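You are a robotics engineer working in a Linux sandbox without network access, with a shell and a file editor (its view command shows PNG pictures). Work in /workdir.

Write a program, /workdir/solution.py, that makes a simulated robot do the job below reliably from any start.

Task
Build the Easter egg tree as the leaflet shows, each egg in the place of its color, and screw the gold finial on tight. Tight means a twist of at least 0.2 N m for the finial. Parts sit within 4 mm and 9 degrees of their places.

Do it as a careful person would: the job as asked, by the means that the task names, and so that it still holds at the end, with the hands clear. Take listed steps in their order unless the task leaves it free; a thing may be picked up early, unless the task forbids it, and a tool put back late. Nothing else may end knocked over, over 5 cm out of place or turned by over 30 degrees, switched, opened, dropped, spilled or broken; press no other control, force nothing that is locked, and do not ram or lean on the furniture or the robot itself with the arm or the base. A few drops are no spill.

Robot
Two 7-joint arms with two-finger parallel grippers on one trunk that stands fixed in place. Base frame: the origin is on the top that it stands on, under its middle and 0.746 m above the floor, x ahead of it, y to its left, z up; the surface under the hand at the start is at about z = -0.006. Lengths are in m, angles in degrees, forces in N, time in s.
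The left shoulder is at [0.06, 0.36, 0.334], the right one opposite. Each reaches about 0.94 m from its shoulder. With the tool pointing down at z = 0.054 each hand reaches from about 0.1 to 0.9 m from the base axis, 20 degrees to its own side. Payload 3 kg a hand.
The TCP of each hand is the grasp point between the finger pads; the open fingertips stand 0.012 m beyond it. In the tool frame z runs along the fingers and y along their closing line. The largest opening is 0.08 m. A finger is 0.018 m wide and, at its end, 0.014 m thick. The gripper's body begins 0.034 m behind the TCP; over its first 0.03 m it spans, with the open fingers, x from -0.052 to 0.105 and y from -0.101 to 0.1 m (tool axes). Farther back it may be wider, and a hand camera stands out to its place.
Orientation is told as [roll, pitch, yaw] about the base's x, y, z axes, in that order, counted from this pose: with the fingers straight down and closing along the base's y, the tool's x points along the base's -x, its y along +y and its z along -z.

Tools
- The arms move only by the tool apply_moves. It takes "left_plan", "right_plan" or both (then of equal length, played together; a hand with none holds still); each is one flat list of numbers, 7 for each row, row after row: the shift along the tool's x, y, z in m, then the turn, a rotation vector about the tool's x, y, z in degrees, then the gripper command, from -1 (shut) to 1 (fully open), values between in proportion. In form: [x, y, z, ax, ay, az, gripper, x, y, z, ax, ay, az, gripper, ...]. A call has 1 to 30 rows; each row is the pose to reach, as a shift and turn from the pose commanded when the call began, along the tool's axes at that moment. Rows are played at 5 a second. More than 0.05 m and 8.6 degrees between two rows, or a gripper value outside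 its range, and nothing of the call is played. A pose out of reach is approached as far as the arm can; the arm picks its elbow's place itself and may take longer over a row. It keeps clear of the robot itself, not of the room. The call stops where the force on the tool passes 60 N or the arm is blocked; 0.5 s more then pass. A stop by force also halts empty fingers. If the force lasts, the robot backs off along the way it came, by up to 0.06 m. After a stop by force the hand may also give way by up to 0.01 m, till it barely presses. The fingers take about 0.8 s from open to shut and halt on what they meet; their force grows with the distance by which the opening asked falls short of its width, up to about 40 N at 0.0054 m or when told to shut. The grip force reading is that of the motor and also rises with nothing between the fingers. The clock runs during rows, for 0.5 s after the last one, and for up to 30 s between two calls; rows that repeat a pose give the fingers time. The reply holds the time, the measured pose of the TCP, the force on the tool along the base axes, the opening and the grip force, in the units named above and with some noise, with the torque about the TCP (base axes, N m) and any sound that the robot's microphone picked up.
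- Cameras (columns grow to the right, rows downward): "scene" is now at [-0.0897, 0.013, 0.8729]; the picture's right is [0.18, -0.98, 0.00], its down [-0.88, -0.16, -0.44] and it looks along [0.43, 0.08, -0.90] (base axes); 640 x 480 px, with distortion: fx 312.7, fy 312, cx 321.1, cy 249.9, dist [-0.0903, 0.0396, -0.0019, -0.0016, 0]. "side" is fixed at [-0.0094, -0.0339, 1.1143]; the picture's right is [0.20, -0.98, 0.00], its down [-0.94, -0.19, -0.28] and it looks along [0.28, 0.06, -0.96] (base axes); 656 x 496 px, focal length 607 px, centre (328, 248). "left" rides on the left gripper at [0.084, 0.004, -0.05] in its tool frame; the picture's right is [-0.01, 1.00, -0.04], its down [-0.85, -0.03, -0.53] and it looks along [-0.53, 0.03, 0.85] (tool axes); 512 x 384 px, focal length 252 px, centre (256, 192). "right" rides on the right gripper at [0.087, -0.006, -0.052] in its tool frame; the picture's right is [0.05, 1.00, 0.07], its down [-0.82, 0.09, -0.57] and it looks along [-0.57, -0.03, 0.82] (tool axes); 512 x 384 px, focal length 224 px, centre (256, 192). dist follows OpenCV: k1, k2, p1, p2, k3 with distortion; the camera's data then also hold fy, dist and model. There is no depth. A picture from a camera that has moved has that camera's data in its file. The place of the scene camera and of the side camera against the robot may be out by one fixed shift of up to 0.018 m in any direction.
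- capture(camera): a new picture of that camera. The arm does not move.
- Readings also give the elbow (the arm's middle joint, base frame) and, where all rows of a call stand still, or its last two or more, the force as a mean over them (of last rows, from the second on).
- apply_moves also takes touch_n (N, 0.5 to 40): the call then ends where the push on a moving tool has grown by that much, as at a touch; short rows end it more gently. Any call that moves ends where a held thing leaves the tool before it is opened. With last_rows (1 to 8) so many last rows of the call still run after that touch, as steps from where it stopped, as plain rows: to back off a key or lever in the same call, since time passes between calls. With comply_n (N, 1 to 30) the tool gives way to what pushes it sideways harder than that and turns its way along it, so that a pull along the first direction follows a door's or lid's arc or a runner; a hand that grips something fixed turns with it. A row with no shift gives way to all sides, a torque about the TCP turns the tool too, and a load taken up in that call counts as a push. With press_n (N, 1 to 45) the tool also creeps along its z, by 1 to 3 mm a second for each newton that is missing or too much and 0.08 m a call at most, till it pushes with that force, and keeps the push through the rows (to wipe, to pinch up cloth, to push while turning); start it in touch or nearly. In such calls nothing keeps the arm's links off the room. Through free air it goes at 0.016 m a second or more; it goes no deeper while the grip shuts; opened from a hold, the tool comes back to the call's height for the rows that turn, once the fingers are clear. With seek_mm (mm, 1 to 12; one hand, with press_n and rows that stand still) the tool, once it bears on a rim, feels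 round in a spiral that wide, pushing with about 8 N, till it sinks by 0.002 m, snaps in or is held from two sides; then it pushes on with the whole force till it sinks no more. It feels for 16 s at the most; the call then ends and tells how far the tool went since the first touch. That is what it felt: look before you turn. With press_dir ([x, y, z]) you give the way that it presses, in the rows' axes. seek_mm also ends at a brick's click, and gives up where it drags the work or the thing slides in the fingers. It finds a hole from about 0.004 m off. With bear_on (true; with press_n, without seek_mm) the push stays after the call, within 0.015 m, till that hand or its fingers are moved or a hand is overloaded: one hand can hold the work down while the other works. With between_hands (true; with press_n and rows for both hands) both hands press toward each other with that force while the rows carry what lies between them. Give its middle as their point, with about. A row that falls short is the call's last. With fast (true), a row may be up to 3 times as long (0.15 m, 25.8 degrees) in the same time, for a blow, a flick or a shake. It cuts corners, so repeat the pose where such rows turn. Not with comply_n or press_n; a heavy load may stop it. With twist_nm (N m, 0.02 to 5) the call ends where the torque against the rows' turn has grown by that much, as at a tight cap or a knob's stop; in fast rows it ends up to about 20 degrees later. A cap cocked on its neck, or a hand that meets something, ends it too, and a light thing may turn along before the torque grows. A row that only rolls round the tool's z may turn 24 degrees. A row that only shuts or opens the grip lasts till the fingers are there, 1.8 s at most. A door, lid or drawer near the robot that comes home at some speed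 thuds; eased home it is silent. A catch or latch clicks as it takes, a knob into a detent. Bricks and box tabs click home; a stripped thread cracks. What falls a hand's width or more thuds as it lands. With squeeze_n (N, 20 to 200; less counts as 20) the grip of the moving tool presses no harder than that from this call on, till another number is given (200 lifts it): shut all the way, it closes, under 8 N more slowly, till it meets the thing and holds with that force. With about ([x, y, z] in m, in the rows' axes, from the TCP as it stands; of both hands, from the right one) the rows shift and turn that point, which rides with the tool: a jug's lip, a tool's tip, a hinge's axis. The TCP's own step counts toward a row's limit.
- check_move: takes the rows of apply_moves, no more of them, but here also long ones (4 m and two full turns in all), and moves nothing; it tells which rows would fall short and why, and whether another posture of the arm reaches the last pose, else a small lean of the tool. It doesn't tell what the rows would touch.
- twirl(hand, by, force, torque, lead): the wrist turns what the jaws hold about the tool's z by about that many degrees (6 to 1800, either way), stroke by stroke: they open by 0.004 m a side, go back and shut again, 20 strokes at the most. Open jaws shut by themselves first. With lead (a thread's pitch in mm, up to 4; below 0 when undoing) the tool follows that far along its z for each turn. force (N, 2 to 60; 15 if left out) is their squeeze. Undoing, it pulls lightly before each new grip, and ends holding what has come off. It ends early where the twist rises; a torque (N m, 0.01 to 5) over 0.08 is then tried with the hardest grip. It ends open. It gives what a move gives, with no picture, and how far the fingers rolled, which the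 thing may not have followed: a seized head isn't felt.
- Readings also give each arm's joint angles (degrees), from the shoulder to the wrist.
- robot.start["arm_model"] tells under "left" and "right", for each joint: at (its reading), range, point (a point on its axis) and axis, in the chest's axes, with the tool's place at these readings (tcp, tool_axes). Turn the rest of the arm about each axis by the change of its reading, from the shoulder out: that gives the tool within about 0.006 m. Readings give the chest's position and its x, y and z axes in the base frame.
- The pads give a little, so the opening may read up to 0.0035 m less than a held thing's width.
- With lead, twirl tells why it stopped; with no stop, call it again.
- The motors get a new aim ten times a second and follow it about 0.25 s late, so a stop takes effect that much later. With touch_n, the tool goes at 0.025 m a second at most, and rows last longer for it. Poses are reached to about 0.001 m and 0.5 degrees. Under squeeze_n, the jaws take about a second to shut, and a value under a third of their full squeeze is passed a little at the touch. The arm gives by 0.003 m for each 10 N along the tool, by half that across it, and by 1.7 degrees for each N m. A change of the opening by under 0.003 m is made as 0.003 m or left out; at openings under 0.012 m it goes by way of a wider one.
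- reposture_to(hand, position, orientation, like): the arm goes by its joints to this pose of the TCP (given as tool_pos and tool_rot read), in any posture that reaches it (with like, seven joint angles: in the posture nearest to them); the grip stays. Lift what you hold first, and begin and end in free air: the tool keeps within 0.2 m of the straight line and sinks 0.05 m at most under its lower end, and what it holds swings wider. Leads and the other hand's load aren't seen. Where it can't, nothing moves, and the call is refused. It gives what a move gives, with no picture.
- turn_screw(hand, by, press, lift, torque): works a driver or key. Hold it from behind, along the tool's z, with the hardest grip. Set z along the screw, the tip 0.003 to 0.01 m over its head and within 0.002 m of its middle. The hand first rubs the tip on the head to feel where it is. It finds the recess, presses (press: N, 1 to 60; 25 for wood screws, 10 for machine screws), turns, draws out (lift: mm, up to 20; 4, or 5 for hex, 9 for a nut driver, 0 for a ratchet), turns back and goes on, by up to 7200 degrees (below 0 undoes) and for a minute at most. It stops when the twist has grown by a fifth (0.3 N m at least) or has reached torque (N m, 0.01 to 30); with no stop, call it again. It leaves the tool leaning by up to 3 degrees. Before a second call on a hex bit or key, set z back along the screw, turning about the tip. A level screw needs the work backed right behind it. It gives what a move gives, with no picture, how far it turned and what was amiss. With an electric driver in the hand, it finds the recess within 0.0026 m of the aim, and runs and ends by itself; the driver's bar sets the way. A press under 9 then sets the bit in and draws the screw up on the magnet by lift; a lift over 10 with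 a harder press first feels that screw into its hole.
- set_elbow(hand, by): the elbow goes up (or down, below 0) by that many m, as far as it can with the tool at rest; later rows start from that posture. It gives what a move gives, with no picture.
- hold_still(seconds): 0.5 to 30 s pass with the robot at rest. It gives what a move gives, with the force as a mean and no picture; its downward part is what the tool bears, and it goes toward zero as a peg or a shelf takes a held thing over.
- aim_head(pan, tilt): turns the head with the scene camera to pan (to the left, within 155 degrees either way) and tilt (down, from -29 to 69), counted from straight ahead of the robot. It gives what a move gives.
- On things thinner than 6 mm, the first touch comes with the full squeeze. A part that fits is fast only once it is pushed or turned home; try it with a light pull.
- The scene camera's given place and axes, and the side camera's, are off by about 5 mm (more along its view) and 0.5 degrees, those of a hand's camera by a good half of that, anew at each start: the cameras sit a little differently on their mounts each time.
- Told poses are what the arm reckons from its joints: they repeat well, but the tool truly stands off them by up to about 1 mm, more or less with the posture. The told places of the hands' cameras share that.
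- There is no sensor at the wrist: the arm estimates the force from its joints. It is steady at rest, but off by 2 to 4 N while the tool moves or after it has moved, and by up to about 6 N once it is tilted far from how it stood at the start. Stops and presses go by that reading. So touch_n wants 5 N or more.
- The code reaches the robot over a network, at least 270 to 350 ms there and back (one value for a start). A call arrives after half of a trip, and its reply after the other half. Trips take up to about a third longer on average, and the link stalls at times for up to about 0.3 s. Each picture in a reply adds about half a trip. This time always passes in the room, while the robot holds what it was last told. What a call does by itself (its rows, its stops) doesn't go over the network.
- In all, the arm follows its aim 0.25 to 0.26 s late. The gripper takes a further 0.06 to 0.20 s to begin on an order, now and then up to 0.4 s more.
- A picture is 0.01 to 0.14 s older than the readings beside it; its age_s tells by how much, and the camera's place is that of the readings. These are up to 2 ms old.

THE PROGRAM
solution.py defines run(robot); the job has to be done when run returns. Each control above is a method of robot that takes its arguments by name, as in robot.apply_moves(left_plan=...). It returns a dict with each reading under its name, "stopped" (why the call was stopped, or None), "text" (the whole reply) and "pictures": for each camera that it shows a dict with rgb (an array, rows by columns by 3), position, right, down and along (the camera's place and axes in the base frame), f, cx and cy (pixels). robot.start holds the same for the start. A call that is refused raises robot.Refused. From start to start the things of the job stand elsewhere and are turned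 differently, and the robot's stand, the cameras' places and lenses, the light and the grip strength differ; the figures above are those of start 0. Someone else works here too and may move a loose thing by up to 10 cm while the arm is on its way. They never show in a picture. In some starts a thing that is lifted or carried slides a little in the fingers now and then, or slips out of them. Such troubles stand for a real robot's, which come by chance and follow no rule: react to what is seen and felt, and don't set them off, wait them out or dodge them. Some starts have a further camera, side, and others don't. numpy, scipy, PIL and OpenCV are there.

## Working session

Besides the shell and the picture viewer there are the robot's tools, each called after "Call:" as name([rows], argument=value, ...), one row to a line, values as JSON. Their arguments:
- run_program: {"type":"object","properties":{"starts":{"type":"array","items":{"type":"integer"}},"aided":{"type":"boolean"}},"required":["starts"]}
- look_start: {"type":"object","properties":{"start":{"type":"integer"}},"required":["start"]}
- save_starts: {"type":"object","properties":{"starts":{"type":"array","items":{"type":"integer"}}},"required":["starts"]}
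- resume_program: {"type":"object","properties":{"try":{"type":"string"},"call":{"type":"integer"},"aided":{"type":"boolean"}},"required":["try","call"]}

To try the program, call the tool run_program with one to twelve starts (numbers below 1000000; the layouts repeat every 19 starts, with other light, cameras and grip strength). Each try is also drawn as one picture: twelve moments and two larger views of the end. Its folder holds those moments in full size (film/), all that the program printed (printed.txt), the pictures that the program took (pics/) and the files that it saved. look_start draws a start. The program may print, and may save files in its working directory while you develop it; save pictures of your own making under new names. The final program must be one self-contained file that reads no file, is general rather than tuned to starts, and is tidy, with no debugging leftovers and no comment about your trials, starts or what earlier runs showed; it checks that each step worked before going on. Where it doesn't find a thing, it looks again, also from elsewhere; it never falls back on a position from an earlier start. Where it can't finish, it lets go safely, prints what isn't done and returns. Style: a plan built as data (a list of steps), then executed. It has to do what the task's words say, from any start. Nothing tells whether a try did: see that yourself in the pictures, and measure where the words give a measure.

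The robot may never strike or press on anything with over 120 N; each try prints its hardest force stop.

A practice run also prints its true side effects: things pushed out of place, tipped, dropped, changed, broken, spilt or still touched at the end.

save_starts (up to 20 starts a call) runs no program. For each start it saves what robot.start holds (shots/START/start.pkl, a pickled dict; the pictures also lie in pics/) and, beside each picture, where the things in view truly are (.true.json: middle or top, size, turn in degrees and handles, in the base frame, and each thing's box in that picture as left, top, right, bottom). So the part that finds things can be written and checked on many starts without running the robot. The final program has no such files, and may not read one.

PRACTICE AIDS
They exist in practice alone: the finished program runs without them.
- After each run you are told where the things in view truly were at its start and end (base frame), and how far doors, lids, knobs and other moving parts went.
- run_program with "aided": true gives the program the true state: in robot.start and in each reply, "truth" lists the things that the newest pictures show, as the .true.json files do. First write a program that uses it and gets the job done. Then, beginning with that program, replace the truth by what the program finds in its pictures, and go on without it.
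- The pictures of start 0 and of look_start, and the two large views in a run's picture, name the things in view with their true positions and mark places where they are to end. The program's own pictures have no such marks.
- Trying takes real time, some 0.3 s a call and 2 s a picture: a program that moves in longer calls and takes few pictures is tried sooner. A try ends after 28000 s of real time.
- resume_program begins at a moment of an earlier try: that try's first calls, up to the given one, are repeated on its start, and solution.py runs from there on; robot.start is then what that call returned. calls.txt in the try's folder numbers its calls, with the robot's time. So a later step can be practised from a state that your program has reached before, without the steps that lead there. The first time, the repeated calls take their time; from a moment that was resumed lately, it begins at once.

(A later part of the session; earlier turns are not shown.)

View /workdir/view/a.png

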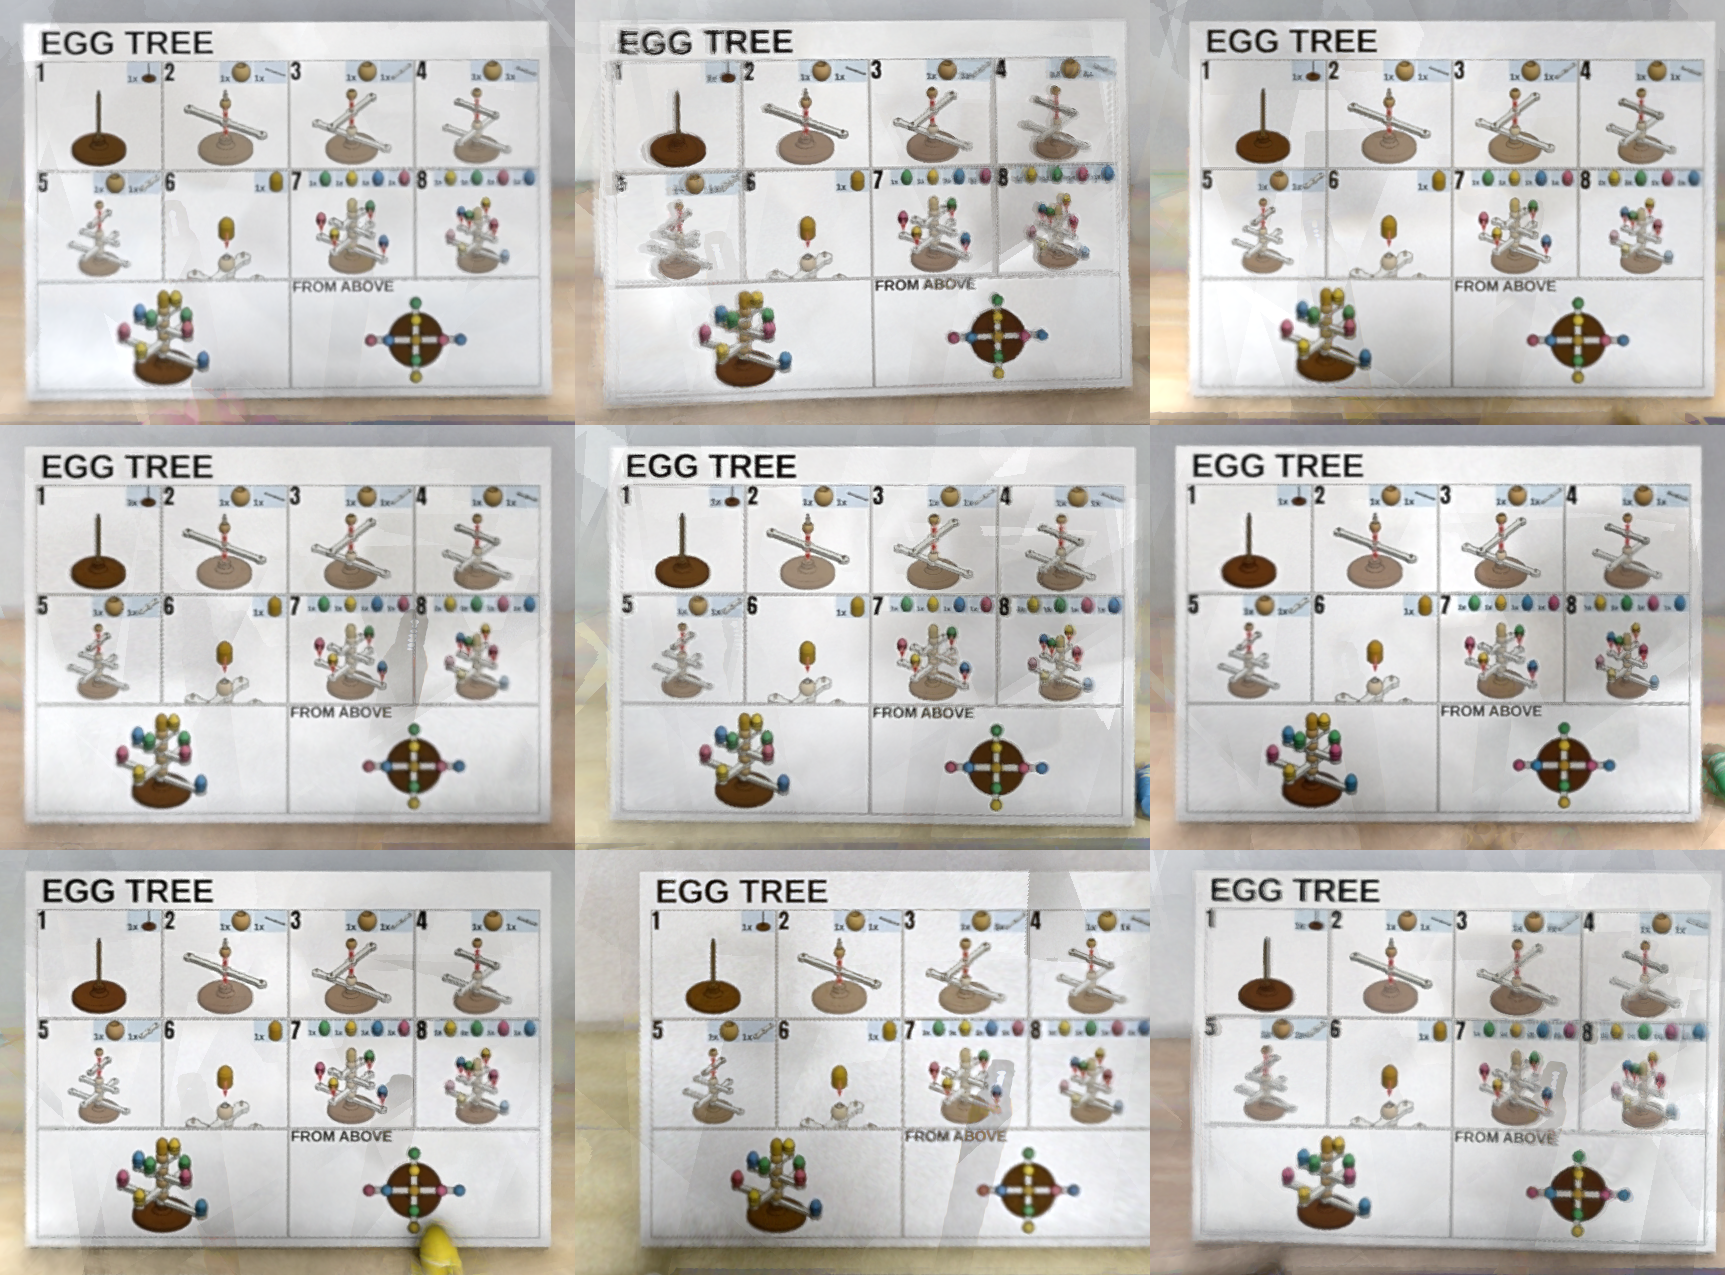

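```bash
cd /workdir && cat dev/exp1.py dev/exp2.py dev/exp3.py | cut -c1-260; grep -h -i "twirl" runs/01[0-3]*/log.txt runs/01[0-3]*/printed.txt 2>/dev/null | cut -c1-420 | tail -14
```

```text
import pickle,time
S=1.04
F=Pose(turn(EZ,2.2),[0.3998,0.0806,0.002])
def room(truth,skip=None):
    leaf=F@Pose(turn(EY,30),[0.151,-0.005,-0.004])
    boxes=[Box((-1,-1,-1),(1,1.5,-0.008),F),Box((-0.203,-0.408,-1),(0.128,0.408,0),F),Box((0.37,-1,0),(1,2,1),F),Box((-1,-1,0),(1,-0.62,1),F),Box((0.14,-1,0.65),(1,2,0.72),F),Box((0.27,-1,0.55),(1,2,0.72),F),Box((0,-0.21,0),(0.01,0.21,0.302),leaf)]
    balls=[placed(F,chain((0,0,0),(0,0,0.2),0.008)),placed(leaf,chain((0,-.21,0),(0,-.21,.3),0.004,0.015)),placed(leaf,chain((0,.21,0),(0,.21,.3),0.004,0.015)),placed(leaf,chain((0,-.21,.3),(0,.21,.3),0.004,0.015))]
    for t in truth:
        c=np.array(t['centre'])
        if skip is not None and length(c-skip)<0.02: continue
        if 'branch' in t['name']:
            d=level(t['yaw'])*(t['size'][0]/2-0.015); balls.append(chain(c-d,c+d,0.015))
        else: balls.append(chain(c-0.006*EZ,c+0.006*EZ,0.016))
    return Obstacles(boxes,balls)
class Spy:
    def __init__(s,r): s.r=r; s.start=r.start; s.Refused=r.Refused; s.truth=r.start.get('truth'); s.n=0
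    def __getattr__(s,name):
        def f(**k):
            r=getattr(s.r,name)(**k); s.n+=1
            if r.get('truth'): s.truth=r['truth']
            side=k.get('hand') or ('left' if 'left_plan' in k else 'right')
            if 't' in r: print(s.n,r['t'],name[:7],side[0],r[side+'_tool_pos'],r[side+'_tool_rot'],'F',r[side+'_contact_force'],'T',r[side+'_wrist_torque'],'w',r[side+'_grip_width'],[l for l in r['text'].split('\n') if not l.startswith(('left_','right_','chest
            return r
        return f
def goto(A,*poses):
    r=A.posture_for(list(poses),A.surroundings())
    if r is None: raise Trouble('no posture')
    A.travel(r[1])
def setup(robot):
    robot=Spy(robot); L,R=Arm(robot,'left'),Arm(robot,'right'); L.other,R.other=R,L
    for A in (L,R): A.surroundings=lambda A=A: room(robot.truth,A.held and A.tool(A.held[0]))
    return robot,L,R
def near(robot,p): 
    t=min(robot.truth,key=lambda t:length(np.array(t['centre'])-p)); print('  TRUTH',t['name'],t['centre'],t['yaw'],t['tilt']); return t
def park(A): A.travel(np.radians([0 if A.side=='left' else 8,-30,0,150,0,60,0]))
def run(robot):
    robot,L,R=setup(robot)
    park(R)
    top=F([0,0,0.2065])
    for name,k in (('longest branch',0),('long branch',1),('short branch',2),('shortest branch',3)):
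        t=[t for t in robot.truth if t['name']==name][0]; r=[0.075,0.07,0.05,0.036][k]; tilt=[-10,-10,-20,-20][k]
        for rep in range(2):
            t=[t for t in robot.truth if t['name']==name][0]
            B=Pose(turn(EZ,t['yaw']),np.array(t['centre'])-0.005*EZ)
            G=Pose(tool_axes(180,tilt),[r,0,0.002])
            g=B@G; goto(L,g.shifted(0.06*EZ),g); L.open_to(0.034); robot.capture(camera='side')
        L.move(g.shifted(0.02*EZ)); L.feel(g); L.shut(40); robot.capture(camera='left'); L.move(g.shifted(0.06*EZ)); L.held=(G.inv.p,)
        L.load=placed(G.inv,chain((-t['size'][0]/2,0,0),(t['size'][0]/2,0,0),0.012))
        g=Pose(turn(EZ,2.2+(90,180)[k%2]),top+0.0052*EZ)@G; depth=0.2065-0.046-k*0.0385
        goto(L,g.shifted(0.03*EZ),g); L.move(g.shifted(0.003*EZ),step=0.01); robot.capture(camera='left'); near(robot,top)
        L.feel(g.shifted(-(depth+0.006)*EZ),touch=8); robot.capture(camera='left'); near(robot,L.tool(G.inv.p))
        L.open_to(0.04); L.held=None; L.load=NO_BALLS; near(robot,L.tool(G.inv.p)); L.move(L.aim.shifted(0.04*EZ-0.01*L.aim.z),g.shifted(0.06*EZ))
        park(L)
        p=[[0.472,-0.049,0.016],[0.144,-0.044,0.008],[0.17,0.17,0.008],[0.218,0.259,0.016]][k]
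        for rep in range(2):
            p=np.array(near(robot,p)['centre']); g=Pose(tool_axes([0,150,100,120][k]),p+0.002*EZ)
            goto(R,g.shifted(0.06*EZ),g); R.open_to(0.05); robot.capture(camera='right')
        R.move(g.shifted(0.02*EZ)); R.feel(g); R.shut(30); robot.capture(camera='right'); R.move(g.shifted(0.06*EZ)); R.held=([0,0,0],)
        g=Pose(tool_axes(70),top+0.016*EZ); goto(R,g.shifted(0.03*EZ),g); R.move(g.shifted(0.003*EZ),step=0.01); robot.capture(camera='right')
        R.feel(g.shifted(-0.044*EZ)); R.open_to(0.05); R.held=None; robot.capture(camera='right'); R.move(g.shifted(0.04*EZ)); near(robot,F([0,0,0.07+k*0.0385]))
        park(R)
    print(robot.truth)
def run(robot):
    robot,L,R=setup(robot); robot.capture(camera='side')
    top=F([0,0,0.2065]); k=3
    park(R)
    for rep in range(2):
        t=[t for t in robot.truth if t['name']=='shortest branch'][0]
        B=Pose(turn(EZ,t['yaw']),np.array(t['centre'])-0.005*EZ); G=Pose(tool_axes(180,-20),[0.026,0,0.004])
        g=B@G; goto(L,g.shifted(0.06*EZ),g); L.open_to(0.036); robot.capture(camera='left')
    L.move(g.shifted(0.02*EZ)); L.feel(g); G=B.inv@L.tool; L.shut(40); robot.capture(camera='left'); L.move(g.shifted(0.06*EZ)); L.held=(G.inv.p,)
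    L.load=placed(G.inv,chain((-0.07,0,0),(0.07,0,0),0.012))
    g=Pose(turn(EZ,182.2),top+0.0052*EZ)@G; depth=0.2065-0.048-3*0.0385
    goto(L,g.shifted(0.03*EZ),g); L.move(g.shifted(0.003*EZ),step=0.01); robot.capture(camera='left'); L.feel(g.shifted(-(depth+0.003)*EZ),touch=8); L.open_to(0.04); L.held=None; L.load=NO_BALLS; L.move(L.aim.shifted(-0.06*L.aim.z))
    park(L)
    p=[0.218,0.259,0.016]
    for rep in range(2):
        p=np.array(near(robot,p)['centre']); g=Pose(tool_axes(120),p+0.002*EZ)
        goto(R,g.shifted(0.06*EZ),g); R.open_to(0.05); robot.capture(camera='right')
    R.move(g.shifted(0.02*EZ)); R.feel(g); R.shut(30); robot.capture(camera='right'); R.move(g.shifted(0.06*EZ)); R.held=([0,0,0],)
    g=Pose(tool_axes(2),top+0.016*EZ); goto(R,g.shifted(0.03*EZ),g); R.move(g.shifted(0.003*EZ),step=0.01); robot.capture(camera='right')
    R.feel(g.shifted(-0.044*EZ)); R.open_to(0.05); R.held=None; robot.capture(camera='right'); R.move(g.shifted(0.04*EZ)); near(robot,F([0,0,0.07+k*0.0385])); robot.capture(camera='right')
    park(R); robot.capture(camera='side')
    c=np.array([0.228,-0.053,0.017]); ax=level(53)
    g=Pose(tool_axes(53+180,-28),c+0.002*ax+0.0015*EZ); goto(R,g.shifted(0.06*EZ),g); R.open_to(0.045); robot.capture(camera='right'); near(robot,c)
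    R.move(g.shifted(0.02*EZ)); R.feel(g); R.shut(30); robot.capture(camera='right'); R.move(g.shifted(0.06*EZ)); R.held=([0,0,0],); robot.capture(camera='right'); near(robot,R.tool.p)
    spot=np.array([0.29,-0.16,0.002+0.026]); best=[]
    for yaw in range(0,360,15):
        g=Pose(tool_axes(yaw,60),spot); ob=R.surroundings(); Rr,pp=stacked([g]); r=R.posture_for([g.shifted(0.06*EZ),g],ob)
        if r and R.body_gap(Rr,pp,ob)[0]>0: best.append((r[0],yaw))
    print(best); g=Pose(tool_axes(min(best)[1],60),spot); goto(R,g.shifted(0.06*EZ),g); R.move(g.shifted(0.01*EZ)); robot.capture(camera='right'); R.feel(g.shifted(-0.005*EZ),step=0.002); robot.capture(camera='right'); near(robot,spot)
    R.open_to(0.05); robot.capture(camera='right'); R.held=None; R.move(R.aim.shifted(0.06*EZ)); robot.capture(camera='side'); t=near(robot,spot)
    c=np.array(t['centre']) if t['name']=='finial' else spot
    g=Pose(tool_axes(40),[c[0],c[1],0.002+0.02]); goto(R,g.shifted(0.06*EZ),g); robot.capture(camera='right'); R.move(g.shifted(0.03*EZ)); R.feel(g); robot.capture(camera='right'); R.shut(30); R.move(g.shifted(0.06*EZ)); R.held=([0,0,0],)
    g=Pose(tool_axes(90),top+0.02*EZ); goto(R,g.shifted(0.03*EZ),g); R.move(g.shifted(0.003*EZ),step=0.01); robot.capture(camera='right'); R.feel(g.shifted(-0.012*EZ),step=0.001); robot.capture(camera='right')
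    for i in range(4):
        R.read(robot.twirl(hand='right',by=720,force=20,torque=0.3,lead=1.25)); robot.capture(camera='right'); near(robot,top+0.02*EZ); robot.capture(camera='side');near(robot,F([0,0,0.05]))
        print({k:v for k,v in R.reply.items() if not k.startswith(('left','right_','chest','head','t'))})
def run(robot):
    robot,L,R=setup(robot); L.grip=0
    a=L.q.copy(); b=np.radians([2.533,-2.375,-1.985,155.396,-60.221,4.503,-29.65])
    for s in (0.02,0.1,0.25,0.5,0.75,1):
        try: L.sweep_to(a+(b-a)*s)
        except Trouble as e: print(s,e)
    try: L.move(L.aim.shifted(0.03*EZ))
    except Trouble as e: print(e)
    a=L.q.copy()
    for s in (0.02,0.5,1):
        try: L.sweep_to(a+(b-a)*s)
        except Trouble as e: print(s,e)
80 380.8 twirl r [0.3993, 0.0799, 0.2246] [0.0, 0.5, 89.6] F [0.3, 0.3, -1.3] T [-0.12, 0.03, 0.23] w 0.0466  ['fingers rolled: 720.0', 'strokes: 6']
83 434.4 twirl r [0.3994, 0.0804, 0.2224] [0.5, 0.8, 89.7] F [0.6, -1.3, -0.4] T [0.07, 0.13, 0.15] w 0.0459  ['fingers rolled: 720.0', 'strokes: 6']
86 500.9 twirl r [0.4005, 0.0807, 0.2215] [0.5, 0.8, 89.8] F [0.3, 0.0, -1.6] T [-0.16, 0.05, 0.23] w 0.0459  ['fingers rolled: 720.0', 'strokes: 8']
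89 556.4 twirl r [0.4022, 0.0801, 0.22] [1.3, 1.0, 89.8] F [-1.0, -0.7, -0.5] T [-0.04, -0.04, 0.13] w 0.0466  ['fingers rolled: 720.0', 'strokes: 6']
10 514.5 twirl r [0.3988, 0.0789, 0.2204] [-0.5, 0.3, -40.4] F [-0.2, -1.7, 0.3] T [0.05, -0.05, 0.11] w 0.0459  ['fingers rolled: 1030.0', 'strokes: 7']
13 583.4 twirl r [0.398, 0.0729, 0.2198] [-0.6, 0.3, -40.8] F [0.4, -1.1, 0.5] T [0.06, 0.05, 0.24] w 0.0462  ['fingers rolled: 900.0', 'strokes: 6']
11 491.3 twirl r [0.3988, 0.0802, 0.221] [0.5, 0.9, 33.1] F [1.1, -0.3, 0.1] T [0.04, 0.06, 0.28] w 0.0459  ['fingers rolled: 416.0', 'strokes: 5', 'stopped: the twist at the wrist rose to the torque asked for']
```

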